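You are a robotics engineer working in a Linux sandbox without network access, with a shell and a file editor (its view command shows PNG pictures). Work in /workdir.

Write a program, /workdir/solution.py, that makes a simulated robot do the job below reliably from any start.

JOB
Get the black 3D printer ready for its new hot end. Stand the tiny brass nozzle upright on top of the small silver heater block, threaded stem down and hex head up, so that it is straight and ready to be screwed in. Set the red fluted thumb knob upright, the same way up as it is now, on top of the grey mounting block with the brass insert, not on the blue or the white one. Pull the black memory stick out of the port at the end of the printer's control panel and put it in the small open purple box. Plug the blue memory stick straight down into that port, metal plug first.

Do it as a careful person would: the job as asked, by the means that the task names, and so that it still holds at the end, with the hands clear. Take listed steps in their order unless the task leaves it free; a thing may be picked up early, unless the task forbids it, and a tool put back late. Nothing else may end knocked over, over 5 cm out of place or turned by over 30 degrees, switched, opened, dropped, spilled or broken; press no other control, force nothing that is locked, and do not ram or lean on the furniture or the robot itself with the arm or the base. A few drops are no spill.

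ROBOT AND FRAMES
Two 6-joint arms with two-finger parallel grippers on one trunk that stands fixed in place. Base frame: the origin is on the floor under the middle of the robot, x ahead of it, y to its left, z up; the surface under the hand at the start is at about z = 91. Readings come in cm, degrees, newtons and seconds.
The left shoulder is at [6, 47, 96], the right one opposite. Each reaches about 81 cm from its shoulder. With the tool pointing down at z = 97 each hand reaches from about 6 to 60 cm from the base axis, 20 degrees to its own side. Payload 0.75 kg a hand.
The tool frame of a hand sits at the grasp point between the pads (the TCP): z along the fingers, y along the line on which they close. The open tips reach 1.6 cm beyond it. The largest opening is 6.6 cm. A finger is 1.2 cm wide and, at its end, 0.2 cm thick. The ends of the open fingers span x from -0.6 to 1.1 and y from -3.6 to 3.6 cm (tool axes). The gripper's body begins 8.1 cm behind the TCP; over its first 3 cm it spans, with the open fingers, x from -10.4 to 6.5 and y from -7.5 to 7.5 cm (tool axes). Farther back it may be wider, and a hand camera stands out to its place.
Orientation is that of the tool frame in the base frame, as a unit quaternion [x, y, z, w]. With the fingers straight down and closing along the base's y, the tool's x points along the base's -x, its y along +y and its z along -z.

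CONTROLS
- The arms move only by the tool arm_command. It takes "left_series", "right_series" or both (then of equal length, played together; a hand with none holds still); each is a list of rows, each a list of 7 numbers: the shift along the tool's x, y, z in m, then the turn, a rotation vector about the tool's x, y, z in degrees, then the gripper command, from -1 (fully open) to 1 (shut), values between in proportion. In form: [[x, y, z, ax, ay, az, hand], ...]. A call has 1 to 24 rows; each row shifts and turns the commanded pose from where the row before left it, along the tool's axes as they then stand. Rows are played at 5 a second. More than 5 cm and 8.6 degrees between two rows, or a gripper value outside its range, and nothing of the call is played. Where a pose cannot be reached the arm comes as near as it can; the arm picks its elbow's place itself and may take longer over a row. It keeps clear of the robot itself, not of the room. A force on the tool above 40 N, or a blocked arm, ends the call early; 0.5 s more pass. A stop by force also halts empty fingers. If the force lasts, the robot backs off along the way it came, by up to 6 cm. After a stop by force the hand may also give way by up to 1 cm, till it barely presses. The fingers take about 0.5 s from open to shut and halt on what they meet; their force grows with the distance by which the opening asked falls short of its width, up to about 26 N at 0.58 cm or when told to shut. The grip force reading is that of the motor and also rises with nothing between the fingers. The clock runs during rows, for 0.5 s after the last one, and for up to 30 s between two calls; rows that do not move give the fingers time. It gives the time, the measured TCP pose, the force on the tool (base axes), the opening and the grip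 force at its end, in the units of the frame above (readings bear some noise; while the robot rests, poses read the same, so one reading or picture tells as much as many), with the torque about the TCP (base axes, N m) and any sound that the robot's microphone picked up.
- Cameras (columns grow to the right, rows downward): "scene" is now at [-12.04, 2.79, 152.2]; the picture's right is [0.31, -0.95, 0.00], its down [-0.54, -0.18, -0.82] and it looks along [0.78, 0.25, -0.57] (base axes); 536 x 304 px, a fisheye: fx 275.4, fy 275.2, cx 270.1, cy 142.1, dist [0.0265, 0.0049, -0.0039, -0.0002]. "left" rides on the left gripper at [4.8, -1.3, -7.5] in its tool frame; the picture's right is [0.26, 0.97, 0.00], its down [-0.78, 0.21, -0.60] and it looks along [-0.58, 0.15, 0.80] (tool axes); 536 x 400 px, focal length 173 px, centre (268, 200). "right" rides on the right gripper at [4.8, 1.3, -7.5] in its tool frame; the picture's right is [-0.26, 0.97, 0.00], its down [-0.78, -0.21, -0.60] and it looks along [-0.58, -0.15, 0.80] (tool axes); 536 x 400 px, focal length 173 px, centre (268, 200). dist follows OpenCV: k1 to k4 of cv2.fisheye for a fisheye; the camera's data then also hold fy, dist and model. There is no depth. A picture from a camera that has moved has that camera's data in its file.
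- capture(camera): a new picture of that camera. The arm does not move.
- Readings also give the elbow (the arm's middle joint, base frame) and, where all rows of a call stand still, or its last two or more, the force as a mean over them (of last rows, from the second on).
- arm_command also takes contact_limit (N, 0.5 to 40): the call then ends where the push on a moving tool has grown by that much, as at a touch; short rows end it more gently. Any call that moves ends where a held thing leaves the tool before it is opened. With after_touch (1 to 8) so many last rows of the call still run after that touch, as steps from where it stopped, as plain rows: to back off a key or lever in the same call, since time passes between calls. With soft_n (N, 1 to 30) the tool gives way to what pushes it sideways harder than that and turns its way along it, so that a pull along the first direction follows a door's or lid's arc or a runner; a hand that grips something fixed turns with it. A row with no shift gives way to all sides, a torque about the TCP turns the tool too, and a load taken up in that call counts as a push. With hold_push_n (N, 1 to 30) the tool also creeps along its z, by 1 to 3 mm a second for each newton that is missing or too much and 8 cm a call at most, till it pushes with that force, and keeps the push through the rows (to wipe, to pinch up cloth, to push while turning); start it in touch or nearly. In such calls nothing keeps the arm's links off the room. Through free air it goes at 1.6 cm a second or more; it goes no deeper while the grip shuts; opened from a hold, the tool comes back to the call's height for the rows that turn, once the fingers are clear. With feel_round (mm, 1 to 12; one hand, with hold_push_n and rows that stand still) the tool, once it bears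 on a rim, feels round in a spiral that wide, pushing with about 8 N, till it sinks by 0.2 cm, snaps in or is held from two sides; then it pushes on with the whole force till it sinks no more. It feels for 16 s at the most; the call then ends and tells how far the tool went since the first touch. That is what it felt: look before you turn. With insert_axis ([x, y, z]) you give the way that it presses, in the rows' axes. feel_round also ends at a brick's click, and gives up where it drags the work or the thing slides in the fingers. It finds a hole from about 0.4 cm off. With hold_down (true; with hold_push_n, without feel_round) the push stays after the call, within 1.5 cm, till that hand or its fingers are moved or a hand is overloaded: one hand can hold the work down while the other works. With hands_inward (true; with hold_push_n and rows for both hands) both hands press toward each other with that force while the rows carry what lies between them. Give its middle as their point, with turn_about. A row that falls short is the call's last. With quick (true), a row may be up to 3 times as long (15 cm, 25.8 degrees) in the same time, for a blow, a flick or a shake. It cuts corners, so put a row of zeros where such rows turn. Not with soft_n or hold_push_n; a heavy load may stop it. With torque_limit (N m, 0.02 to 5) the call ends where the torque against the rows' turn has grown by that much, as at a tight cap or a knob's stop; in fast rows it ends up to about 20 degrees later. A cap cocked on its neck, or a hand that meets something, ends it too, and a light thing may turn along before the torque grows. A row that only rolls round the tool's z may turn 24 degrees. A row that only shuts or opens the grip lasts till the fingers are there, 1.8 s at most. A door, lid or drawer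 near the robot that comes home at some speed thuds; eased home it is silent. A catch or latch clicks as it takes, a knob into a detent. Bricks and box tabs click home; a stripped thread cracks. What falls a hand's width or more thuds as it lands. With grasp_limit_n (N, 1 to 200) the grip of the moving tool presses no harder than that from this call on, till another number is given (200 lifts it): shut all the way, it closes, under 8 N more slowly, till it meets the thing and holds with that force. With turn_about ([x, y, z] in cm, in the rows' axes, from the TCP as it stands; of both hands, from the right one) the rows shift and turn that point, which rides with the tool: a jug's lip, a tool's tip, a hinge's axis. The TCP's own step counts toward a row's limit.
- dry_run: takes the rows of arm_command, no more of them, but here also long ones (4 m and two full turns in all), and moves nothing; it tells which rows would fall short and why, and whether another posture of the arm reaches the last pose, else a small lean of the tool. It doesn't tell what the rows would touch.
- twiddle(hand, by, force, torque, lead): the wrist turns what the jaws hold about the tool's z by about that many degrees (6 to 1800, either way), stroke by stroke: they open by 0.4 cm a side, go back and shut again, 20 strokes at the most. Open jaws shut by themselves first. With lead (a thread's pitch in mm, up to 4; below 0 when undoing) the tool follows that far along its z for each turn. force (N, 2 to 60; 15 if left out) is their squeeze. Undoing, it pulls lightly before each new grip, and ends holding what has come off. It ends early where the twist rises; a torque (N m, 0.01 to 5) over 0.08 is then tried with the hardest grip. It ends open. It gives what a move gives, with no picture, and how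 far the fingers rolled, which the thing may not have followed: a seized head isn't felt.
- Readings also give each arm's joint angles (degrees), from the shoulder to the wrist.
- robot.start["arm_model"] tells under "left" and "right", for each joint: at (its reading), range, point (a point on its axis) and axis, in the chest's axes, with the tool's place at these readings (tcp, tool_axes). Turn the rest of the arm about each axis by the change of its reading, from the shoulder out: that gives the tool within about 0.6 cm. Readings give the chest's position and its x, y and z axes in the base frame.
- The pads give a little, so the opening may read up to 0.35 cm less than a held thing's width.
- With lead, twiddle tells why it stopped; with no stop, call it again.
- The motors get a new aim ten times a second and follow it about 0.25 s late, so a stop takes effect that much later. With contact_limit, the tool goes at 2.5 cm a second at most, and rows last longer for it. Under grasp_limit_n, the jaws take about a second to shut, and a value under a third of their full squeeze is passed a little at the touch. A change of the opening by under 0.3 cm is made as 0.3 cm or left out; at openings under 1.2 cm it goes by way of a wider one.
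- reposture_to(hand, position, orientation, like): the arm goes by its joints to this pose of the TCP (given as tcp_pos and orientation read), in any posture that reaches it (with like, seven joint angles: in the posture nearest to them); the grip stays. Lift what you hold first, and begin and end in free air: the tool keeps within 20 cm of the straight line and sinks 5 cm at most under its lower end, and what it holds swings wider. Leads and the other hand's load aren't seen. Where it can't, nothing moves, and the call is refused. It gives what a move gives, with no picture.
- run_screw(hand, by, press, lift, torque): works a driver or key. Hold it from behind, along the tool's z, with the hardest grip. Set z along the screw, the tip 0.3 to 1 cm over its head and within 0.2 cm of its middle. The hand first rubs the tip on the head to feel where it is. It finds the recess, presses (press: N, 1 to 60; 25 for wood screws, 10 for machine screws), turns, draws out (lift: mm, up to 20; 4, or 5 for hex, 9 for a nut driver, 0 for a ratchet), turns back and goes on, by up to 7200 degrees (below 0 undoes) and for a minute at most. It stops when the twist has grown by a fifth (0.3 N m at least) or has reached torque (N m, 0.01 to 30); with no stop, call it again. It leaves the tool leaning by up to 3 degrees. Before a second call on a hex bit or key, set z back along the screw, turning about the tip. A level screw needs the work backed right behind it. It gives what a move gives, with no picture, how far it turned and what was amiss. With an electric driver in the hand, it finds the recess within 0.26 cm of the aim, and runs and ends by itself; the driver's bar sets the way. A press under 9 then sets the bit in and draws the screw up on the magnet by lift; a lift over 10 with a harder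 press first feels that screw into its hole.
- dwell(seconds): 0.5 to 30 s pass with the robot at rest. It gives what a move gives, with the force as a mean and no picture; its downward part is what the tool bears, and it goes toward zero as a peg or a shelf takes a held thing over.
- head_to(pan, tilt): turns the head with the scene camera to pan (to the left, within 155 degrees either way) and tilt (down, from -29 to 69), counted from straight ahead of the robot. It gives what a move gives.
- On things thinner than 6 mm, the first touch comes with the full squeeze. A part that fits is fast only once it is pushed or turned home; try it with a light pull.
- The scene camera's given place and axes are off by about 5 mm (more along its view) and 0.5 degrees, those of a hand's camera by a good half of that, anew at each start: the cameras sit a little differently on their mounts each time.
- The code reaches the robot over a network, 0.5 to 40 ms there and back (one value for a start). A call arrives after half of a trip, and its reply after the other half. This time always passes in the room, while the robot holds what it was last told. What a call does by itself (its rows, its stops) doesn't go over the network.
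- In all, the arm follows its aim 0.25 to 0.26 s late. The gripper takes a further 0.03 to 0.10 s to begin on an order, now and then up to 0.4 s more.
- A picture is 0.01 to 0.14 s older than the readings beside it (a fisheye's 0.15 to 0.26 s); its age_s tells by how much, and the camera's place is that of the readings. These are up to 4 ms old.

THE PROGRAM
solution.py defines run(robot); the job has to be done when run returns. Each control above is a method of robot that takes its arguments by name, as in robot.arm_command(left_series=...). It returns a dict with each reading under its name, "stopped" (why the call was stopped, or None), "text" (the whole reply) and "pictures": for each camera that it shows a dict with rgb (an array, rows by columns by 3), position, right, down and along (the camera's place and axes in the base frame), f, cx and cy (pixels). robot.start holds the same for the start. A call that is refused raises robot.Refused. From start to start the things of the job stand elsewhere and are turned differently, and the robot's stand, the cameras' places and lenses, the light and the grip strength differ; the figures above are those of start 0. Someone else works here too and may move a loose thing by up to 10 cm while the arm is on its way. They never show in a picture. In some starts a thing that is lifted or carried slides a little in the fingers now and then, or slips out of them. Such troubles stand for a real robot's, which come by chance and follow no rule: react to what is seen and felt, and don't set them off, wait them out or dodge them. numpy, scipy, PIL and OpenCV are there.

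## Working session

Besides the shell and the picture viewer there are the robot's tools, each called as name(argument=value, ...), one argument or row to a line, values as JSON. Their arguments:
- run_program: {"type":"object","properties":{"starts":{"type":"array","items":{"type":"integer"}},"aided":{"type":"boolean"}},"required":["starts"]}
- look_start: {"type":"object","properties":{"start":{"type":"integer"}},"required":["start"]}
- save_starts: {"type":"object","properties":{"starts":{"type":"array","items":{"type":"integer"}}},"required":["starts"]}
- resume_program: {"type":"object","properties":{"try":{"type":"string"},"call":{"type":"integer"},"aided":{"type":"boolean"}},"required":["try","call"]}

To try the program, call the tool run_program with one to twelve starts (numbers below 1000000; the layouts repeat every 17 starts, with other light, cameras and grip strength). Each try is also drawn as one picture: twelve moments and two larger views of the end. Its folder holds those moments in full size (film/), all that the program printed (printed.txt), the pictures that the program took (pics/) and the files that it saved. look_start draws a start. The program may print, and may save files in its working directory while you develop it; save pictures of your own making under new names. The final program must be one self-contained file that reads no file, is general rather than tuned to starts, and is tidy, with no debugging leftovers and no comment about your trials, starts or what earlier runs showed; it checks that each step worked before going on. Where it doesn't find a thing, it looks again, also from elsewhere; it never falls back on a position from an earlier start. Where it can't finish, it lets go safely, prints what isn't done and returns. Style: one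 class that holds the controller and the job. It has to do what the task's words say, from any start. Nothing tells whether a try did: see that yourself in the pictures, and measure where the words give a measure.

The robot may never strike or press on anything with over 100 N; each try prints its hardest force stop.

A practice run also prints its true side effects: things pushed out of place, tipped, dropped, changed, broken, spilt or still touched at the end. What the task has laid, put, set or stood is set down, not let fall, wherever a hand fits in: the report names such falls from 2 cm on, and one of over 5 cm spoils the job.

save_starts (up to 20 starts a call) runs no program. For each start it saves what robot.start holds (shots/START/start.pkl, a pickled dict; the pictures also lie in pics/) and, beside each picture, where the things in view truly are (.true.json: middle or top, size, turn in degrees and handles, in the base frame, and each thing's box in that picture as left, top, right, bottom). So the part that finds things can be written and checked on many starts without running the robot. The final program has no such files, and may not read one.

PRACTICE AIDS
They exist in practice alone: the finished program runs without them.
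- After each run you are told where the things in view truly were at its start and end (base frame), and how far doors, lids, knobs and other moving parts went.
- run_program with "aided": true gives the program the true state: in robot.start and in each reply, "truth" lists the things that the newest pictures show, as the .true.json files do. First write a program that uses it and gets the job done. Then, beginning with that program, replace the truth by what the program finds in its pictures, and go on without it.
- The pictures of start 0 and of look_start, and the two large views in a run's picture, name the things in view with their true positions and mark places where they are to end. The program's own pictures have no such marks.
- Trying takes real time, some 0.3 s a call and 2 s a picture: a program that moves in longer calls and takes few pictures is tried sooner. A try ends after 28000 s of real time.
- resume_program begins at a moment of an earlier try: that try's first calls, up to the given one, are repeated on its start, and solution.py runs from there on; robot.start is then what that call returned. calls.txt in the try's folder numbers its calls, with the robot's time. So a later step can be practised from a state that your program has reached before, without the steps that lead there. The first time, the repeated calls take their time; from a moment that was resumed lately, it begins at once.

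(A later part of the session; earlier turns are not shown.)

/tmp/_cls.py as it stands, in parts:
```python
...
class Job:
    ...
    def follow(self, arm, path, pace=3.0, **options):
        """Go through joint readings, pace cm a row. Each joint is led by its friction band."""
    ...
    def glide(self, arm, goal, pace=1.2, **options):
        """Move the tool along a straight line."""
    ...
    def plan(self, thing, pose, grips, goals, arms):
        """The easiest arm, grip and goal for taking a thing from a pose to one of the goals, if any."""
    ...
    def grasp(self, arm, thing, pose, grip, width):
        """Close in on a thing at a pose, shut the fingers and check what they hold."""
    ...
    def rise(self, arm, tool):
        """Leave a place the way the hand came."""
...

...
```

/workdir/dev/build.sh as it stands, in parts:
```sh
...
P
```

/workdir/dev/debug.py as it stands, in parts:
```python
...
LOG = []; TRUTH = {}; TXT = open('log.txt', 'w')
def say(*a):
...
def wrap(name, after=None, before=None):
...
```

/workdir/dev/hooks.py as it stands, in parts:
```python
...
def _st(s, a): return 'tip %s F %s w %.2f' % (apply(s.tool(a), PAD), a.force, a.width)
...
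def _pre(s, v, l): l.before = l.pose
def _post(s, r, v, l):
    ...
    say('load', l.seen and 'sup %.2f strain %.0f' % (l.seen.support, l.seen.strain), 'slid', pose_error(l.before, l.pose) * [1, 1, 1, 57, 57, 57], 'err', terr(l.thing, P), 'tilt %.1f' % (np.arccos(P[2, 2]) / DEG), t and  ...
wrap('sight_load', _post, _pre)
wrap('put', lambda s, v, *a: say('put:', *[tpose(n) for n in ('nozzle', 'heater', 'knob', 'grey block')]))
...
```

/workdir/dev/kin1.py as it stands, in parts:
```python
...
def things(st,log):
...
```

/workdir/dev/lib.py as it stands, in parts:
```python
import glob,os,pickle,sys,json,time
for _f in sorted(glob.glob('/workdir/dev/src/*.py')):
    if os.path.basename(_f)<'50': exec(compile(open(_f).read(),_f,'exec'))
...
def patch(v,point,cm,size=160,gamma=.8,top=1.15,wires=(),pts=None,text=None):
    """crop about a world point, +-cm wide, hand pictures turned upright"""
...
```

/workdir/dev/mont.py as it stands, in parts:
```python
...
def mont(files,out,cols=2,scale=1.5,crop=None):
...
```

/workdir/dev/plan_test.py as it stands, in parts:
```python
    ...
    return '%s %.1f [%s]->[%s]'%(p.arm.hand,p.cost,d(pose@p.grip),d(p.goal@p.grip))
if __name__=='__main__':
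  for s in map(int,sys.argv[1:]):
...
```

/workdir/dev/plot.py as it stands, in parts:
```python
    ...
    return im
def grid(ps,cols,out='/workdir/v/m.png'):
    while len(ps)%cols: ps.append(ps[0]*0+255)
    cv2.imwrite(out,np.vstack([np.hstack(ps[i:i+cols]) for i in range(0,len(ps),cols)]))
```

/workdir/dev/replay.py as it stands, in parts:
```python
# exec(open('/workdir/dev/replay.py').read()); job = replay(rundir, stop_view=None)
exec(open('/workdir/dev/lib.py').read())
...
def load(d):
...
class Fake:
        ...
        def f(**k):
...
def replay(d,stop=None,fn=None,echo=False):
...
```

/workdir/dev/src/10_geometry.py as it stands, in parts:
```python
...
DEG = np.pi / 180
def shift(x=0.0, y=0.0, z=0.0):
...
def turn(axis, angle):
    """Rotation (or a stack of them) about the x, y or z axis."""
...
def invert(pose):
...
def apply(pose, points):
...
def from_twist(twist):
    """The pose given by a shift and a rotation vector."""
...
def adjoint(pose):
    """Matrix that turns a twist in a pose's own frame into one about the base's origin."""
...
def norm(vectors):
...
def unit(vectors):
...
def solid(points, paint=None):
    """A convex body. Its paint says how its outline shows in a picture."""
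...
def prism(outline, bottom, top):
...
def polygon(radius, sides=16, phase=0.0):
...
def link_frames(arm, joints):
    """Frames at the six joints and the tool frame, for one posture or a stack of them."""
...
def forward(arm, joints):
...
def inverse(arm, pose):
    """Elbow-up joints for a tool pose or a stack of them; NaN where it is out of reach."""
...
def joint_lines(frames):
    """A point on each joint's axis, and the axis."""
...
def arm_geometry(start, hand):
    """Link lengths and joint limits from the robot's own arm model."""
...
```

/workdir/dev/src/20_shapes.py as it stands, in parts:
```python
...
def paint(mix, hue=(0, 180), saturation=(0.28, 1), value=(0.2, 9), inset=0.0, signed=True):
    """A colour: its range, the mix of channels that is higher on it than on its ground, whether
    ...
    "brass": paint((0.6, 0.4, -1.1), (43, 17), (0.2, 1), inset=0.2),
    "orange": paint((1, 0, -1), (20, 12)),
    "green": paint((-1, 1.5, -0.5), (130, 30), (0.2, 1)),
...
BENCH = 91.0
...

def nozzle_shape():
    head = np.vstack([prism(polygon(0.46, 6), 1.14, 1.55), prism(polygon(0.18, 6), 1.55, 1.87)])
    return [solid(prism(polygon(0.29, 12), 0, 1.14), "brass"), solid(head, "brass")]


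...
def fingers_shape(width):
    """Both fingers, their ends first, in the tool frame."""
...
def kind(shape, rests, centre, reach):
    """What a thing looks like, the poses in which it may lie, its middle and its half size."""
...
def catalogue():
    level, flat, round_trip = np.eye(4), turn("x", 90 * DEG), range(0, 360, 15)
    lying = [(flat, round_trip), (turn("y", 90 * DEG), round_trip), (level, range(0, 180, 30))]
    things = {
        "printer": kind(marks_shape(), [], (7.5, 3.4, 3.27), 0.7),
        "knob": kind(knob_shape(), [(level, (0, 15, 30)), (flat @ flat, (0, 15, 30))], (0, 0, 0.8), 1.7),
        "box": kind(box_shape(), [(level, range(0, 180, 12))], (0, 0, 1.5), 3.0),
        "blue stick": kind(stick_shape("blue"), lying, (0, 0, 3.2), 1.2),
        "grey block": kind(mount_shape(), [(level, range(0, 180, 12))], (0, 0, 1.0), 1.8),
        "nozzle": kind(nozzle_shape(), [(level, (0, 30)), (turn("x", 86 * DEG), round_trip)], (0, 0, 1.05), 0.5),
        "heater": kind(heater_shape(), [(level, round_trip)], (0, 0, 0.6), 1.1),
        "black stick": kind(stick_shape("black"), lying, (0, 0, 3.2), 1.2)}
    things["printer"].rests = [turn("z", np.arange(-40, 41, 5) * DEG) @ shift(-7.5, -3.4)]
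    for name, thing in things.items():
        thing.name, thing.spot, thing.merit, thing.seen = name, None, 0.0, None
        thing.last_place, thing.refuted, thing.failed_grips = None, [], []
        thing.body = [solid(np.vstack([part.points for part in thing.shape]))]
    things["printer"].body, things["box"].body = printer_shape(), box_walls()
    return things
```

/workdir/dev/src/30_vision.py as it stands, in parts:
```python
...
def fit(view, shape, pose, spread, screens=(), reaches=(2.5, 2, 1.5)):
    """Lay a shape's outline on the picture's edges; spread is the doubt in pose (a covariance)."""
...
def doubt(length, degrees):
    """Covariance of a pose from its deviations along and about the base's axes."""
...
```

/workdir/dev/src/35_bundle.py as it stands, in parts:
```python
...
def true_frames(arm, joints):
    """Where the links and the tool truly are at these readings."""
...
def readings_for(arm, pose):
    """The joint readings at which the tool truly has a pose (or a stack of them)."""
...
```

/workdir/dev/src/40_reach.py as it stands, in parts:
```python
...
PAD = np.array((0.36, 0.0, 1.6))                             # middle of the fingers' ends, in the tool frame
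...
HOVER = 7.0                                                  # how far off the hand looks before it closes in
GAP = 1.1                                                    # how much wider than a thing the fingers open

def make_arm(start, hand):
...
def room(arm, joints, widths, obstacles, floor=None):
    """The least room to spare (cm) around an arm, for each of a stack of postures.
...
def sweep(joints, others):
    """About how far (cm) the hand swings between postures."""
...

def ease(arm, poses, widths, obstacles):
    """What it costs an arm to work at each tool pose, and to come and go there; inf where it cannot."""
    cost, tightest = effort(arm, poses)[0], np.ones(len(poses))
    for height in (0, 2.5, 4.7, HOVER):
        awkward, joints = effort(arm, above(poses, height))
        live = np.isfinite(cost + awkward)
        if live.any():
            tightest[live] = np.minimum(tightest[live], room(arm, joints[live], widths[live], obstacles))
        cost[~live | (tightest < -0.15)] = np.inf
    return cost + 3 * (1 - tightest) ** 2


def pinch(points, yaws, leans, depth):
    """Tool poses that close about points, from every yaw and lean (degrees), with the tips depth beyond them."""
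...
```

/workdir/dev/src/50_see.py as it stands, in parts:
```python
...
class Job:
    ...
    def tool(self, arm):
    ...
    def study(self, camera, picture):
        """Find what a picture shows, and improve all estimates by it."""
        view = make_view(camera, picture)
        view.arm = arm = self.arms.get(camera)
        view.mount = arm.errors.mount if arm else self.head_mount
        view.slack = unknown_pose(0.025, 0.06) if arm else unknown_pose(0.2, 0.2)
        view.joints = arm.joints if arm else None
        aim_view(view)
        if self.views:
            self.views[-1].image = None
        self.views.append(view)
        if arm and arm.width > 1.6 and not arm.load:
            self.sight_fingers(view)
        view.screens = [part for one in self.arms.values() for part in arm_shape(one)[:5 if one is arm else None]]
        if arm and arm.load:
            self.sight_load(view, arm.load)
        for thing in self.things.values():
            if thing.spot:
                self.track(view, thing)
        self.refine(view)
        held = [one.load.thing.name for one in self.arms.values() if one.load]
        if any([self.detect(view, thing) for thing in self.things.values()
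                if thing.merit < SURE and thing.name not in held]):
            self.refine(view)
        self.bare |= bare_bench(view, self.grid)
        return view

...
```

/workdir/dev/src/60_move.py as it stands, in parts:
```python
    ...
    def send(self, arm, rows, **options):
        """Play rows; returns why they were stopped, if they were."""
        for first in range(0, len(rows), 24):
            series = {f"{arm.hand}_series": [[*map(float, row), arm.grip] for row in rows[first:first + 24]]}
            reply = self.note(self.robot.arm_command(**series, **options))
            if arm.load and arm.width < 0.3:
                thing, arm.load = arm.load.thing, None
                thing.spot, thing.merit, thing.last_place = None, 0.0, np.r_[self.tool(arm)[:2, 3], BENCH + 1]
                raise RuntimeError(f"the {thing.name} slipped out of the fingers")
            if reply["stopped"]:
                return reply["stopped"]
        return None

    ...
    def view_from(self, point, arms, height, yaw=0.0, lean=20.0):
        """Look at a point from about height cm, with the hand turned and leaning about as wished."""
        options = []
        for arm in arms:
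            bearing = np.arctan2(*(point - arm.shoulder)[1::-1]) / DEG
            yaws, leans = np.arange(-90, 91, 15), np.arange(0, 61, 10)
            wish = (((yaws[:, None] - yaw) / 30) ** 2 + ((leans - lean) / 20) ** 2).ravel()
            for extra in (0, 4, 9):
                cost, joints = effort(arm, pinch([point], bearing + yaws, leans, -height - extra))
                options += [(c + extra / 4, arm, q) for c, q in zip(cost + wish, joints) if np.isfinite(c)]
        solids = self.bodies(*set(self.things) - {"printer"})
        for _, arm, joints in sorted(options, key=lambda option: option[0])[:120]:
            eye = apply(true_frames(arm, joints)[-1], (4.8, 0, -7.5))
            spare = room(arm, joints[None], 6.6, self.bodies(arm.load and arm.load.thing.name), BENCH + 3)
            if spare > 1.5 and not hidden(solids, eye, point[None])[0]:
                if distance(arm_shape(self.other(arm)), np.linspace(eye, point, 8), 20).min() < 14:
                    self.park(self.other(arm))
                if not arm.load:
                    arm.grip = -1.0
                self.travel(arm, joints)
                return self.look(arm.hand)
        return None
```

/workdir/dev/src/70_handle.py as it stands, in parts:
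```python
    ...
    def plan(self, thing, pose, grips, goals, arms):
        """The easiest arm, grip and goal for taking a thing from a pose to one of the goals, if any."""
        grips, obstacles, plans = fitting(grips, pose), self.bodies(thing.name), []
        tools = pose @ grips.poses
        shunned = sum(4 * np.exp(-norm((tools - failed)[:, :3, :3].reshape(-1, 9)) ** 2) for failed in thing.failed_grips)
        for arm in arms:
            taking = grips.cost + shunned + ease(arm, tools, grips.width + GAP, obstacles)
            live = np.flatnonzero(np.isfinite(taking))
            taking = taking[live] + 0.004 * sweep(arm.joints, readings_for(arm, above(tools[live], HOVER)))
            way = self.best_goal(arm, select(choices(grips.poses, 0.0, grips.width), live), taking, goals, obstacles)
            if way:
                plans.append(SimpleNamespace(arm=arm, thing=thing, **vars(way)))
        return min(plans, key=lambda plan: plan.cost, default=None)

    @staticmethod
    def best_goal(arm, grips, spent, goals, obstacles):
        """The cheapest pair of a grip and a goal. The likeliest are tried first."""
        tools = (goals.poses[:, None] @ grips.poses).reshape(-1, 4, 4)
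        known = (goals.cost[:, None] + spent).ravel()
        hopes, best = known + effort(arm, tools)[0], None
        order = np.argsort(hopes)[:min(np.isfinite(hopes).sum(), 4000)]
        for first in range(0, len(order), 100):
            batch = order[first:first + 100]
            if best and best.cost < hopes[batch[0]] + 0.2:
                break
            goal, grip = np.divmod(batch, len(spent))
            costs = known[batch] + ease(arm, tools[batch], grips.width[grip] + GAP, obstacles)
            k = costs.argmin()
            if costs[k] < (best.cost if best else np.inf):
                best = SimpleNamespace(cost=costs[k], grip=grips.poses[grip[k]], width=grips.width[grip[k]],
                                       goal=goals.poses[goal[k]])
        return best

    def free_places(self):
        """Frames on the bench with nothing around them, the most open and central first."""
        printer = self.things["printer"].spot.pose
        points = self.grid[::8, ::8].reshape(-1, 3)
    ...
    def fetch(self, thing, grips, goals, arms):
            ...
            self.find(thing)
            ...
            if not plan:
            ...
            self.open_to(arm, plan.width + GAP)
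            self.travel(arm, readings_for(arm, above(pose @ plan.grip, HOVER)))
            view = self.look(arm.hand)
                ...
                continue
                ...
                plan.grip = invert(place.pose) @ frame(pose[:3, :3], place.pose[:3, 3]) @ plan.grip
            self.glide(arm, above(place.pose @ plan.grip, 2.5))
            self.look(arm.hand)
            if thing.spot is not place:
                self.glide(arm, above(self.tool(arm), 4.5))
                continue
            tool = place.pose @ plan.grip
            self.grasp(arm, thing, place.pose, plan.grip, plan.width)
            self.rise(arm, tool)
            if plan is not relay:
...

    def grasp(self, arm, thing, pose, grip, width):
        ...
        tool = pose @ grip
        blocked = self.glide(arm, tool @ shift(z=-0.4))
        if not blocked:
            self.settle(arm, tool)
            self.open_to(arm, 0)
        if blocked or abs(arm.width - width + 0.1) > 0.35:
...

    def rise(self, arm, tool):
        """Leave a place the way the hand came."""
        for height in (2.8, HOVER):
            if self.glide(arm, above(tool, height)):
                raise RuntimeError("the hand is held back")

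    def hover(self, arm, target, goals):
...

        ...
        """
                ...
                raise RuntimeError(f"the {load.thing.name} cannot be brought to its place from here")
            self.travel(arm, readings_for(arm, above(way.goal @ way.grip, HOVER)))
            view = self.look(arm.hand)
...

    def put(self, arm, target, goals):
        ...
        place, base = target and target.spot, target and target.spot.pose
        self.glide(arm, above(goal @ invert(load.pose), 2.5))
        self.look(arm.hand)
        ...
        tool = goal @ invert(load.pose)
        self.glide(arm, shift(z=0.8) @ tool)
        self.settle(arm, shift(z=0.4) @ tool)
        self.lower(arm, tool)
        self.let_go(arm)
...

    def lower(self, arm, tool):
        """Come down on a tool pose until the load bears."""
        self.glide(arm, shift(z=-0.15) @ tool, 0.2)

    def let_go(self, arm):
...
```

```bash
cd /workdir; sed -n '/plan nozzle/,/plan knob/p' runs/007_start8/log.txt | cut -c1-230 | head -50; ls runs/007_start8/pics | grep png | tr '\n' ' '
```

```text
[16] plan nozzle left 0.7 z [ 0.17 -0.17 -0.97] xz -0.2 -> [ 0.18 -0.17 -0.97]
[17] open 1.95 tip [ 51.84  22.34 105.71] F [-10.6   4.5  -3. ] w 1.97
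[18] travelled left [-0.17  0.1   0.05  0.35 -0.23 -0.22]
[19] view left  prin*0.88[0.4  0.39] knob-0.89 box*0.89[0.31 0.35 0.03] blue-0.84 grey*0.88[ 0.24  0.5  -0.01] nozz*0.96[ 0.26  0.37 -0.03] heat*0.77[0.2  0.45 0.05]
[20] glided [-0.19  0.2   0.1  -0.1   0.11 -0.28] tip [38.94  2.48 94.19] F [ 14.6 -20.6   2.4] w 1.97 
[21] view left F prin*0.88[0.44 0.37] knob-0.89 box-0.89 blue-0.84 grey-0.88 nozz*0.96[ 0.31  0.35 -0.03] heat*0.77[0.25 0.42 0.05]
[22] glided [ 0.05 -0.02 -0.05 -0.02 -0.09  0.14] tip [38.68  2.74 92.22] F [ 14.9 -19.5   0.8] w 1.97 
[28] settled [-0.05  0.    0.02 -0.14 -0.2  -0.27] tip [38.85  2.65 91.76] F [-12.3  17.1  -2.6] w 1.97
[29] open 0.00 tip [38.85  2.66 91.76] F [-11.3  16.4  -0.3] w 0.68
[30] glided [ 0.04 -0.02  0.18 -0.11 -0.3   0.15] tip [38.79  2.63 94.4 ] F [-0.4 -0.7 -8. ] w 0.68 
[31] glided [ 0.   -0.12 -0.04  0.06  0.37  0.03] tip [39.3   2.26 98.77] F [-3.   3.6  1.4] w 0.68 
[32] travelled left [-0.06  0.09 -0.29 -0.29  0.15  0.07]
[33] load sup 0.88 strain 4 slid [-0.06  0.03  0.31  0.28  3.69 -1.09] err [ 0.48  0.26 -0.32] tilt 3.7 2
[33] view left  prin-0.88 knob-0.89 box*0.89[0.34 0.32 0.03] blue-0.84 grey*0.88[ 0.27  0.47 -0.01] heat*0.80[0.23 0.42 0.05]
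[34] glided [-0.12 -0.03 -0.01  0.14  0.06 -0.23] tip [50.4  13.44 95.65] F [ 20.5 -15.8   3.3] w 0.68 
[35] load sup 0.82 strain 0 slid [-0.05 -0.02  0.06  0.23 -0.82 -0.33] err [ 0.48  0.2  -0.38] tilt 1.0 4
[35] view left  prin-0.88 knob-0.89 box-0.89 blue-0.84 grey-0.88 heat*0.80[0.23 0.42 0.05]
[36] glided [-0.02 -0.07 -0.05 -0.12  0.17 -0.09] tip [50.27 13.52 94.03] F [-6.8  6.7  0.4] w 0.68 
[42] settled [ 0.09 -0.02  0.15 -0.34 -0.59  0.16] tip [50.16 13.46 93.43] F [-13.5  10.4  -5. ] w 0.68
[43] glided [-0.19 -0.02 -0.44  0.25  0.38 -0.33] tip [50.44 13.47 93.47] F [ 19.  -13.6   2.1] w 0.68 
[44] open 1.95 tip [50.39 13.43 93.49] F [-5.5  3.8 -2.6] w 1.97
[45] glided [-0.08 -0.19  0.35 -0.41  0.03 -0.39] tip [50.49 13.59 95.94] F [ 2.8 -1.  -8.5] w 1.97 
[46] glided [ 0.11  0.1  -0.27  0.25  0.03  0.2 ] tip [ 50.68  12.89 100.72] F [-19.2  14.8  -7.4] w 1.97 
[47] view left F prin-0.88 knob-0.89 box*0.89[0.34 0.3  0.04] blue-0.84 grey*0.97[ 0.21  0.47 -0.02] nozz*0.86[ 0.21  0.42 -0.01] heat*0.81[0.23 0.41 0.05]
[47] put: nozzle c[53.3, 13.8, 91.4] tilt 84 yaw -74.0 z[90.6, 92.1] heater c[50.1, 13.0, 91.5] tilt 0 yaw 78.0 z[91.0, 92.1] knob c[35.3, 25.4, 92.0] tilt 0 yaw 14.0 z[91.0, 93.0] grey block c[55.1, 10.5, 92.0] tilt 0 yaw 90.0 z[
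[47] plan knob left 1.3 z [ 0.4  -0.24 -0.88] xz -0.5 -> [ 0.18 -0.43 -0.88]
000_left.png 000_right.png 000_scene.png 005_scene.png 008_right.png 010_right.png 016_left.png 018_left.png 021_left.png 025_left.png 027_left.png 041_left.png 044_left.png 058_left.png 062_left.png 064_left.png 079_left.png 081_left.png 092_left.png 
```

```bash
cd /workdir; cat > dev/lag.py <<'E'
exec(open('/workdir/dev/replay.py').read())
def lags(d,hand):
    st,log=load(d); arm=make_arm(st,hand); C=tool(st,hand); out=[]; qprev=inverse(arm,C); cprev=qprev
    for i,(n,k,r) in enumerate(log):
        if n!='arm_command' or hand+'_series' not in k: continue
        for row in k[hand+'_series']: C=C@from_twist(np.array(row[:6])*np.repeat((100,DEG),3))
        T=tool(r,hand); q=inverse(arm,T); qc=inverse(arm,C)
        pts,ax=joint_lines(link_frames(arm,q)); F=np.array(r.get(hand+'_mean force',r[hand+'_force'])); M=np.array(r[hand+'_torque'])
        tau=(np.cross(ax,(T[:3,3]-pts)/100)@F+ax@M)
        out.append((i+1,len(k[hand+'_series']),(qc-cprev)/DEG,(q-qprev)/DEG,(q-qc)/DEG,tau,r['stopped'])); qprev=q; cprev=qc
        if r['stopped']: C=T; cprev=q
    return out
if __name__=='__main__':
    o=lags(sys.argv[1],sys.argv[2]); a,b=map(int,sys.argv[3:5]); f=lambda v,w='%5.2f':' '.join(w%x for x in v)
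    for i,n,dc,dq,lag,tau,s in o:
        if a<=i<=b: print(i,'%2d'%n,'dc',f(dc[:5],'%6.2f'),'dq',f(dq[:5],'%6.2f'),'lag',f(lag),'tau',f(tau,'%5.1f'),s or '')
E
python3 dev/lag.py runs/007_start8 left 18 46
```

```text
18 10 dc -30.53  10.32  -4.67  14.32  -4.30 dq -30.74   9.84  -3.86  14.69  -4.65 lag  0.00 -0.75  0.76  0.02  0.11  0.21 tau   0.1   1.5   5.2  -0.2   4.5  -0.0 
20  6 dc   0.33  -3.63  11.15  -0.66  -9.12 dq   0.05  -0.72   9.62  -0.12  -8.77 lag -0.28  2.15 -0.76  0.56  0.47 -0.16 tau  -0.2  -1.0  -6.1   0.1  -4.7   0.0 
22  3 dc   0.11  -0.20   4.16  -0.43  -4.02 dq   0.14  -0.29   4.21  -0.54  -3.91 lag -0.25  2.06 -0.71  0.45  0.57 -0.29 tau   0.3  -0.6  -5.9   0.2  -4.5   0.0 
23  2 dc  -0.00   0.01   0.94   0.42  -1.56 dq   0.04  -0.01   0.76   0.02  -1.57 lag -0.21  2.04 -0.90  0.05  0.56 -0.16 tau  -0.7  -1.1  -5.9  -0.1  -4.2   0.1 
24  2 dc  -0.03   0.00   0.21   0.11  -0.02 dq   0.01  -0.02   0.03  -0.00  -0.01 lag -0.17  2.02 -1.07 -0.06  0.57 -0.62 tau  -0.6  -0.5  -4.9  -0.1  -3.9  -0.0 
25  2 dc  -0.28  -0.00   0.22   0.10  -0.05 dq   0.02  -0.16   1.00   0.21  -0.56 lag  0.13  1.86 -0.30  0.05  0.07 -0.48 tau  -0.3   0.0  -4.9  -0.2  -4.0  -0.1 
26  3 dc  -0.07   2.79  -2.11  -0.39   1.79 dq  -0.08   0.37  -1.27  -0.07   1.40 lag  0.13 -0.57  0.54  0.37 -0.32  0.20 tau   0.2   1.7   5.7   0.1   3.8   0.1 
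27  2 dc   0.01   0.26  -0.39  -0.03   0.12 dq  -0.00   0.43  -0.68  -0.36   0.43 lag  0.11 -0.39  0.26  0.04 -0.01  0.27 tau  -0.2   2.4   6.1   0.0   3.9   0.1 
28  2 dc   0.01  -0.00  -0.06   0.62   0.08 dq   0.07   0.08  -0.16   0.29   0.11 lag  0.17 -0.30  0.15 -0.29  0.02  0.07 tau   0.1   1.6   5.7  -0.2   3.9  -0.0 
29  3 dc   0.00   0.00   0.00   0.00   0.00 dq  -0.05   0.16  -0.30   0.15   0.36 lag  0.12 -0.14 -0.15 -0.14  0.38 -0.02 tau   0.1   0.5   4.9  -0.1   3.7   0.0 
30  6 dc   0.03  -3.49  -3.18  -0.49   4.01 dq   0.09  -1.05  -3.28  -0.42   4.13 lag  0.18  2.30 -0.25 -0.07  0.49 -0.07 tau  -0.4   4.1   2.4  -0.1  -0.0   0.0 
31  6 dc   0.32   3.35 -10.19   0.43   8.77 dq   0.06   0.72  -9.49   0.40   8.23 lag -0.08 -0.33  0.45 -0.10 -0.05 -0.09 tau  -0.2  -0.7   0.7  -0.2   1.2   0.0 
32  7 dc  17.27   3.15  -7.27  -3.83   4.84 dq  17.27   3.32  -7.71  -3.95   5.06 lag -0.08 -0.16  0.01 -0.21  0.17  0.02 tau  -0.9   3.7   7.0  -0.2   5.2   0.0 
34  6 dc   0.18  -8.35  19.72  -0.07 -16.99 dq   0.28  -6.16  19.25  -0.14 -16.84 lag  0.03  2.03 -0.45 -0.29  0.32 -0.02 tau  -0.1  -1.1  -6.5  -0.1  -4.8   0.0 
36  4 dc  -0.45   3.09   1.54   0.68  -1.50 dq  -0.26   0.74   1.70   0.63  -1.58 lag  0.22 -0.32 -0.30 -0.34  0.24 -0.15 tau   0.7  -0.5   1.7   0.2   1.5  -0.0 
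37  2 dc   0.01   0.27   0.40  -0.55  -0.60 dq  -0.12   0.22   0.19  -0.12  -0.43 lag  0.09 -0.37 -0.52  0.08  0.41 -0.17 tau  -0.1  -3.1  -2.5  -0.1  -0.6   0.0 
38  2 dc   0.37   0.05   0.21  -0.12  -0.17 dq   0.12  -0.06   0.35  -0.26  -0.35 lag -0.16 -0.48 -0.37 -0.06  0.23 -0.09 tau  -0.6  -2.4  -1.9  -0.1  -0.5  -0.0 
39  2 dc   0.01   0.11  -0.64   0.44   0.48 dq   0.16   0.18  -0.23  -0.09   0.26 lag  0.00 -0.41  0.04 -0.59  0.02  0.36 tau  -0.4   0.1   2.8  -0.1   2.3   0.0 
40  2 dc  -0.39   0.00  -0.05   0.22   0.07 dq  -0.12   0.40  -0.43   0.28   0.56 lag  0.27 -0.01 -0.35 -0.52  0.51  0.26 tau   0.5   2.4   6.3   0.2   4.0   0.0 
41  2 dc  -0.03  -0.01  -0.39  -0.35   0.40 dq  -0.20  -0.14   0.22  -0.07  -0.23 lag  0.11 -0.15  0.26 -0.24 -0.12 -0.04 tau  -0.3  -1.0  -0.7   0.0   0.1   0.0 
42  2 dc   0.40  -0.00  -0.35   0.02   0.32 dq   0.16   0.06  -0.21  -0.10   0.38 lag -0.13 -0.09  0.40 -0.37 -0.06  0.14 tau   0.0   2.6   5.4  -0.0   3.2  -0.0 
43  5 dc  -0.02  -2.40   1.74   0.42  -2.03 dq   0.10  -0.40   0.81   0.21  -1.56 lag -0.01  1.91 -0.53 -0.58  0.42  0.20 tau   0.4  -1.0  -5.9   0.1  -4.3   0.0 
44  3 dc   0.00   0.00   0.00   0.00   0.00 dq  -0.02   0.02  -0.08  -0.15   0.14 lag -0.02  1.93 -0.61 -0.73  0.56  0.22 tau  -0.3   1.2   2.4   0.0   1.3   0.0 
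45  5 dc  -0.02  -0.69  -4.73   0.06   5.22 dq   0.05  -0.52  -3.88   0.53   4.61 lag  0.05  2.10  0.24 -0.25 -0.04 -0.21 tau   0.5   4.4   2.0   0.1  -0.5   0.0 
46  6 dc  -0.37   3.50 -10.76  -0.64   9.24 dq  -0.18   1.14 -10.97  -0.57   9.44 lag  0.24 -0.26  0.02 -0.18  0.15 -0.08 tau   0.0   2.2   6.2   0.2   4.7   0.0 
```

```bash
cd /workdir; cat > /tmp/t.py <<'E'
__name__='x'; exec(open('/workdir/dev/lag.py').read())
st,log=load('runs/007_start8'); arm=make_arm(st,'left'); A=[];B=[];I=[]
for i,(n,k,r) in enumerate(log):
    if n=='arm_command': A.append(inverse(arm,tool(r,'left'))/DEG); B.append(np.array(r['left_joint angles'])[[0,1,3,4,5,6]]); I.append(i+1)
A=np.array(A);B=np.array(B)
sg=np.array([np.sign(np.polyfit(B[:,j],A[:,j],1)[0]) for j in range(6)]); D=A-sg*B; print(sg,D.mean(0),D.std(0))
m=arm_geometry(st,'left'); print(st['arm_model']['left']['at'], st['left_joint angles'])
o={x[0]:x for x in lags('runs/007_start8','left')}
for i,a,d in zip(I,A,D):
    if 20<=i<=46: print(i,'lag(joint readings)',(o[i][4]-(d-D.mean(0))).round(2),'dc',o[i][2].round(2))
print(log[42][2]['text'][:900])
E
python3 /tmp/t.py
```

```text
[-1.  1.  1. -1.  1. -1.] [ -0.    11.26 -11.26   0.    -0.06  -0.04] [0.03 0.06 0.09 0.07 0.08 0.09]
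[49.28, 7.41, 0.0, 55.04, 0.18, 118.14, 49.24] [49.3, 7.4, 0.0, 55.0, 0.2, 118.1, 49.2]
20 lag(joint readings) [-0.29  2.13 -0.71  0.54  0.39 -0.03] dc [ 0.33 -3.63 11.15 -0.66 -9.12 -0.13]
22 lag(joint readings) [-0.2   2.13 -0.77  0.38  0.61 -0.29] dc [ 0.11 -0.2   4.16 -0.43 -4.02  1.26]
23 lag(joint readings) [-0.2   2.02 -0.91 -0.04  0.57  0.01] dc [-0.    0.01  0.94  0.42 -1.56 -0.5 ]
24 lag(joint readings) [-0.16  2.02 -1.11 -0.15  0.59 -0.46] dc [-0.03  0.    0.21  0.11 -0.02  0.47]
25 lag(joint readings) [ 0.12  1.82 -0.33  0.05  0.04 -0.42] dc [-0.28 -0.    0.22  0.1  -0.05  0.16]
26 lag(joint readings) [ 0.19 -0.57  0.47  0.25 -0.25  0.22] dc [-0.07  2.79 -2.11 -0.39  1.79 -0.44]
27 lag(joint readings) [ 0.18 -0.33  0.17 -0.02  0.13  0.39] dc [ 0.01  0.26 -0.39 -0.03  0.12 -0.37]
28 lag(joint readings) [ 0.16 -0.33  0.12 -0.14  0.05 -0.04] dc [ 0.01 -0.   -0.06  0.62  0.08 -0.06]
29 lag(joint readings) [ 0.16 -0.23 -0.08 -0.14  0.35 -0.04] dc [0. 0. 0. 0. 0. 0.]
30 lag(joint readings) [ 0.13  2.37 -0.3   0.05  0.54 -0.12] dc [ 0.03 -3.49 -3.18 -0.49  4.01  0.78]
31 lag(joint readings) [-0.08 -0.39  0.49 -0.18 -0.03 -0.08] dc [  0.32   3.35 -10.19   0.43   8.77   0.16]
32 lag(joint readings) [-0.15 -0.14  0.06 -0.15  0.12 -0.07] dc [17.27  3.15 -7.27 -3.83  4.84 14.78]
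34 lag(joint readings) [-0.03  2.11 -0.46 -0.28  0.31 -0.05] dc [  0.18  -8.35  19.72  -0.07 -16.99   1.58]
36 lag(joint readings) [ 0.22 -0.29 -0.5  -0.47  0.41 -0.01] dc [-0.45  3.09  1.54  0.68 -1.5   0.26]
37 lag(joint readings) [ 0.11 -0.45 -0.41  0.08  0.31 -0.16] dc [ 0.01  0.27  0.4  -0.55 -0.6   0.16]
38 lag(joint readings) [-0.16 -0.41 -0.41 -0.1   0.38  0.02] dc [ 0.37  0.05  0.21 -0.12 -0.17  0.02]
39 lag(joint readings) [ 0.04 -0.52  0.22 -0.64 -0.1   0.39] dc [ 0.01  0.11 -0.64  0.44  0.48 -0.38]
40 lag(joint readings) [ 0.33 -0.12 -0.23 -0.56  0.43  0.25] dc [-0.39  0.   -0.05  0.22  0.07 -0.15]
41 lag(joint readings) [ 0.16 -0.11  0.16 -0.31  0.03 -0.04] dc [-0.03 -0.01 -0.39 -0.35  0.4   0.39]
42 lag(joint readings) [-0.14 -0.11  0.41 -0.33  0.01  0.06] dc [ 0.4  -0.   -0.35  0.02  0.32  0.  ]
43 lag(joint readings) [-0.02  1.88 -0.53 -0.55  0.44  0.21] dc [-0.02 -2.4   1.74  0.42 -2.03 -0.45]
44 lag(joint readings) [-0.02  1.88 -0.53 -0.75  0.54  0.31] dc [0. 0. 0. 0. 0. 0.]
45 lag(joint readings) [ 0.1   2.07  0.3  -0.31 -0.07 -0.15] dc [-0.02 -0.69 -4.73  0.06  5.22 -0.15]
46 lag(joint readings) [ 0.28 -0.33  0.25 -0.17 -0.02 -0.05] dc [ -0.37   3.5  -10.76  -0.64   9.24   0.01]
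clock: 69.3
left_tcp_pos: [50.1, 13.33, 95.2]
left_orientation: [0.377, 0.916, -0.048, 0.131]
left_force: [19.0, -13.6, 2.1]
left_torque: [0.21, 0.26, -0.04]
left_grip_width: 0.68
left_finger_force: 33.4
left_joint angles: [36.8, 30.4, 0.0, 68.1, 1.7, 65.6, -8.5]
left_elbow: [22.3, 34.79, 118.8]
right_tcp_pos: [20.6, -43.33, 109.86]
right_orientation: [-0.13, 0.991, 0.003, 0.032]
right_force: [-0.3, -0.6, -0.9]
right_torque: [-0.04, -0.03, 0.0]
right_grip_width: 6.6
right_finger_force: 0.0
right_joint angles: [14.1, -41.3, 0.0, 117.2, 0.0, 100.4, -0.9]
right_elbow: [-8.9, -50.7, 122.51]
left joints allow a turn about the tool's z of: [160.0, -180.0]
chest position: [-0.02, 0.01, 96.02]
chest axes: [[1.0, 0.0, 0.0], [0.0, 1.0, 0.0], [0.0, 0.0, 1.0]]
head pan, tilt: [0.0, 42.0]
```

```bash
cd /workdir; cat > /tmp/t.py <<'E'
exec(open('/workdir/dev/replay.py').read())
def _l(s,r,v,l): v.lp=v.tool@l.pose; v.l0=v.tool@l.first; v.th=l.thing
def _b(s,v,l): l.first=getattr(l,'first',l.pose)
wrap('sight_load',_l,_b)
ims=[]
for s in (8,0):
    job=replay(f'/workdir/runs/007_start{s}')
    L=[k for k,v in enumerate(job.views) if hasattr(v,'lp')]
    th=job.things['nozzle']
    v=job.views[L[0]-1]; pl=[p for p,e in v.sightings if p is not None and len(e.points) and e.hue[0,0]==43][0]
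    ims.append(patch(v,apply(pl.pose,th.centre),1.5,300)); ims.append(patch(v,apply(pl.pose,th.centre),1.5,300,wires=[(th.shape,pl.pose)]))
    v=job.views[L[0]]; ims.append(patch(v,apply(v.l0,th.centre),1.5,300)); ims.append(patch(v,apply(v.l0,th.centre),1.5,300,wires=[(th.shape,v.l0),(fingers_shape(.68)[:2],v.tool,(255,255,0))]))
    v=job.views[L[1]]; ims.append(patch(v,apply(v.l0,th.centre),3,300))
mont(ims,'/workdir/v/m.png',5,1)
E
python3 /tmp/t.py
```

```text
nozzle False
knob True
nozzle False
knob True
```

View /workdir/v/m.png

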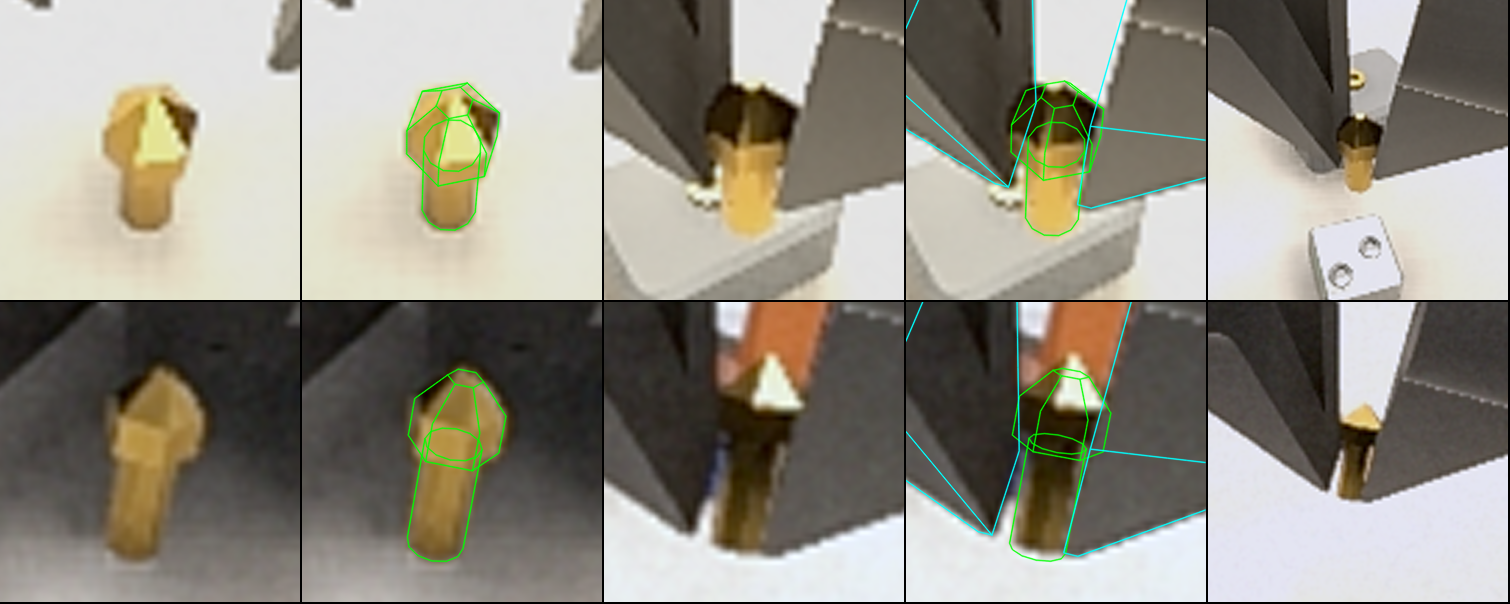

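```bash
cd /workdir; cat > dev/sub.py <<'E'
import re
def sub(f,a,b,n=1):
    f='/workdir/dev/src/'+f+'.py' if '/' not in f else f
    t=open(f).read(); assert t.count(a)>=1,(f,a); open(f,'w').write(t.replace(a,b) if n==0 else t.replace(a,b,n))
def put(f,name,new):
    """replace the def `name` (function or method) by new text"""
    f='/workdir/dev/src/'+f+'.py'; t=open(f).read()
    m=re.search(r'^( *)def %s\(.*?(?=^\1(?:def |@|# -----)|\Z)'%name,t,re.S|re.M); assert m,name
    old=m.group(0); tail=old[len(old.rstrip('\n')):]
    open(f,'w').write(t[:m.start()]+(new.strip('\n')+tail if new else '')+t[m.end():])
E
python3 - <<'E'
exec(open('/workdir/dev/sub.py').read())
sub('20_shapes','prism(polygon(0.18, 6), 1.55, 1.87)','prism(polygon(0.08, 6), 1.55, 1.98)')
sub('20_shapes','''    "orange":''','''    "held brass": paint((0.15, 0.05, -0.9), (43, 180), (0, 1), (0, 9), inset=0.1),
    "orange":''')
sub('20_shapes','def nozzle_shape():','def nozzle_shape(colour):')
sub('20_shapes','1.14), "brass"), solid(head, "brass")]','1.14), colour), solid(head, colour)]')
sub('20_shapes','kind(nozzle_shape(),','kind(nozzle_shape("brass"),')
sub('20_shapes','''        thing.body = [solid(np.vstack([part.points for part in thing.shape]))]
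''','''        thing.body, thing.held_shape = [solid(np.vstack([part.points for part in thing.shape]))], thing.shape
    things["nozzle"].held_shape = nozzle_shape("held brass")
''')
put('50_see','sight_load','''
    @staticmethod
    def sight_load(view, load):
        """See how a held thing sits between the fingers, where it may have slid or turned."""
        pad = view.tool @ shift(*PAD - 0.6 * Z)

        def fit_from(sunk, angle, length, degrees):
            pose = shift(z=-sunk) @ pad @ turn("y", angle * DEG) @ invert(pad) @ view.tool @ load.pose
            axes = adjoint(shift(*-pose[:3, 3]) @ pad)
            spread = axes @ doubt((length, 0.04, length), (1, degrees, 1.5)) @ axes.T + doubt((0, 0, length), 0)
            return fit(view, load.thing.held_shape, pose, spread, view.screens, (3, 2, 1.5))

        found = fit_from(0, 0, 0.04, 1)
        bar = found.support + 0.15 if found else 0.5
        if bar < 1:
            fits = [fit_from(sunk, angle, 0.15, 8) for sunk in (0, 0.4, 0.8) for angle in (0, -15, 15, -32, 32)]
            better = [entry for entry in fits if entry and entry.support > bar]
            found = max(better, key=lambda entry: entry.support, default=found)
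        load.seen = found if found and found.support > 0.5 else None
        if load.seen:
            load.pose = invert(view.tool) @ found.pose
''')
put('40_reach','above','''
def raised(arm, joints, height):
    """Readings with the hand lifted by the shoulder alone, which near the bench is straight up."""
    radius = norm((forward(arm, joints)[..., :3, 3] - arm.shoulder)[..., :2])
    return joints - np.multiply.outer(height / radius, (0, 1, 0, 0, 0, 0))


def above(arm, poses, height):
    """Readings on the way to or from tool poses: straight up at first, then back so that the camera sees the place."""
    if height <= LIFT:
        return raised(arm, readings_for(arm, poses), height)
    lifted = poses.copy()
    lifted[..., :3, 3] += LIFT * Z + (height - LIFT) * unit(Z - poses[..., :3, 2] - 0.6 * poses[..., :3, 0])
    return readings_for(arm, lifted)
''')
sub('40_reach','GAP = 1.1 ','LIFT = 2.5                                                   # how much of that way is straight up\nGAP = 1.1 ')
put('40_reach','effort','''
def effort(arm, joints):
    """How awkward postures are for an arm; inf where they are impossible."""
    _, _, elbow, forearm, wrist, roll = np.moveaxis(joints, -1, 0) / DEG
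    poses, corners = true_frames(arm, joints)[-1], np.vstack([part.points for part in arm.palm])
    lowest = (poses[..., 2, :3] @ corners.T).min(-1) + poses[..., 2, 3] - BENCH
    with np.errstate(invalid="ignore"):
        fine = (((joints > arm.limits[:, 0] + 5 * DEG) & (joints < arm.limits[:, 1] - 5 * DEG)).all(-1)
                & (elbow > 17) & (wrist > 14) & (lowest > 0.7))
    cost = ((np.maximum(55 - elbow, 0) / 25) ** 2 + (np.maximum(35 - wrist, 0) / 15) ** 2 + (forearm / 70) ** 2
            + (roll / 130) ** 2 + (np.maximum(2.5 - lowest, 0) / 1.2) ** 2)
    return np.where(fine, cost, np.inf)
''')
put('40_reach','ease','''
def ease(arm, poses, widths, obstacles):
    """What it costs an arm to work at each tool pose, and to come and go there; inf where it cannot."""
    cost, tightest = effort(arm, readings_for(arm, poses)), np.ones(len(poses))
    for height in (0, LIFT / 2, LIFT, (LIFT + HOVER) / 2, HOVER):
        joints = above(arm, poses, height)
        live = np.isfinite(cost + effort(arm, joints))
        if live.any():
            tightest[live] = np.minimum(tightest[live], room(arm, joints[live], widths[live], obstacles))
        cost[~live | (tightest < -0.15)] = np.inf
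    return cost + 3 * (1 - tightest) ** 2
''')
sub('60_move','''                cost, joints = effort(arm, pinch([point], bearing + yaws, leans, -height - extra))
                options += [(c + extra / 4, arm, q) for c, q in zip(cost + wish, joints) if np.isfinite(c)]''','''                postures = readings_for(arm, pinch([point], bearing + yaws, leans, -height - extra))
                costs = effort(arm, postures) + wish + extra / 4 + 0.004 * sweep(arm.joints, postures)
                options += [(cost, arm, joints) for cost, joints in zip(costs, postures) if np.isfinite(cost)]''')
put('60_move','settle','''
    def settle(self, arm, goal):
        """Bring the hand a little over a tool pose, so that lowering the shoulder alone will take it there."""
        joints = readings_for(arm, goal)
        blocked = self.follow(arm, [raised(arm, joints, 1.0)], 0.8)
        for _ in range(3):
            frames = true_frames(arm, np.where(np.arange(6) == 1, joints, arm.joints))
            centres, axes = joint_lines(frames)
            rates = np.cross(axes, apply(frames[-1], PAD) - centres).T
            error = apply(goal, PAD) - apply(frames[-1], PAD)
            error -= rates[:, 1] * error[2] / rates[2, 1]
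            if blocked or norm(error) < 0.12:
                break
            weights = np.array((0.2, 5, 0, 1, 1, 0))
            step = weights * np.linalg.lstsq(rates * weights, error, rcond=1e-3)[0]
            blocked = self.follow(arm, [arm.joints + 0.8 * step * (1, 0, 1, 1, 1, 1)], 0.6)
        return blocked

    def sink(self, arm, depth, **options):
        """Lower the hand by the shoulder alone. Returns how far it went."""
        before = apply(self.tool(arm), PAD)[2]
        self.follow(arm, [raised(arm, arm.joints, -depth)], 0.25, **options)
        return before - apply(self.tool(arm), PAD)[2]

    def height_over(self, arm, goal):
        return (apply(self.tool(arm), PAD) - apply(goal, PAD))[2]
''')
f='70_handle'
sub(f,"sweep(arm.joints, readings_for(arm, above(tools[live], HOVER)))","sweep(arm.joints, above(arm, tools[live], HOVER))")
sub(f,"known + effort(arm, tools)[0], None","known + effort(arm, readings_for(arm, tools)), None")
sub(f,"readings_for(arm, above(pose @ plan.grip, HOVER))","above(arm, pose @ plan.grip, HOVER)")
sub(f,"self.glide(arm, above(place.pose @ plan.grip, 2.5))","self.follow(arm, [above(arm, place.pose @ plan.grip, LIFT)], 1.2)")
sub(f,"self.glide(arm, above(self.tool(arm), 4.5))","self.rise(arm, place.pose @ plan.grip)")
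sub(f,'''            self.grasp(arm, thing, place.pose, plan.grip, plan.width)
''','''            blocked = self.settle(arm, tool)
            for _ in range(3):
                if not blocked and self.height_over(arm, tool) > 0.1:
                    depth = self.height_over(arm, tool)
                    blocked = self.sink(arm, depth) < depth - 0.4
            self.grasp(arm, thing, place.pose, plan.grip, plan.width)
''')
sub(f,'''        blocked = self.glide(arm, tool @ shift(z=-0.4))
        if not blocked:
            self.settle(arm, tool)
''','''        blocked = norm(apply(self.tool(arm), PAD) - apply(tool, PAD)) > 0.45
        if not blocked:
''')
sub(f,'''        for height in (2.8, HOVER):
            if self.glide(arm, above(tool, height)):
                raise RuntimeError("the hand is held back")''','''        lift = max(LIFT - self.height_over(arm, tool), 0.5)
        if self.follow(arm, [raised(arm, arm.joints, lift), above(arm, tool, HOVER)], 1.2):
            raise RuntimeError("the hand is held back")''')
sub(f,"readings_for(arm, above(way.goal @ way.grip, HOVER))","above(arm, way.goal @ way.grip, HOVER)")
sub(f,"self.glide(arm, above(goal @ invert(load.pose), 2.5))","self.follow(arm, [above(arm, goal @ invert(load.pose), LIFT)], 1.2)")
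sub(f,'''        self.glide(arm, shift(z=0.8) @ tool)
        self.settle(arm, shift(z=0.4) @ tool)
''','''        self.settle(arm, tool)
''')
sub(f,'''        self.glide(arm, shift(z=-0.15) @ tool, 0.2)
''','''        self.sink(arm, self.height_over(arm, tool) - 0.1)
        for _ in range(5):
            if self.sink(arm, 0.2) < 0.07:
                break
''')
E
cat >> dev/hooks.py <<'E'
wrap('sink', lambda s, r, a, d, **k: say('sank %.2f of %.2f' % (r, d), _st(s, a), LOG[-1][2].get(a.hand + '_mean force')))
E
sed -i "s/sight_load', _post, _pre/sight_load_', _post, _pre/" dev/hooks.py; cat >> dev/hooks.py <<'E'
_sl = Job.sight_load
def _sl2(s, v, l): _pre(s, v, l); _sl(v, l); _post(s, None, v, l)
Job.sight_load = _sl2
E
dev/build.sh dev; python3 dev/plan_test.py 0
```

```text
1540 lines
0 nozzle left 7.5 [lean 42 az -76 xz -0.7]->[lean 42 az -13 xz -0.7] 0.5s
0 knob left 1.0 [lean 14 az -45 xz -0.2]->[lean 14 az -77 xz -0.2] 0.4s
```

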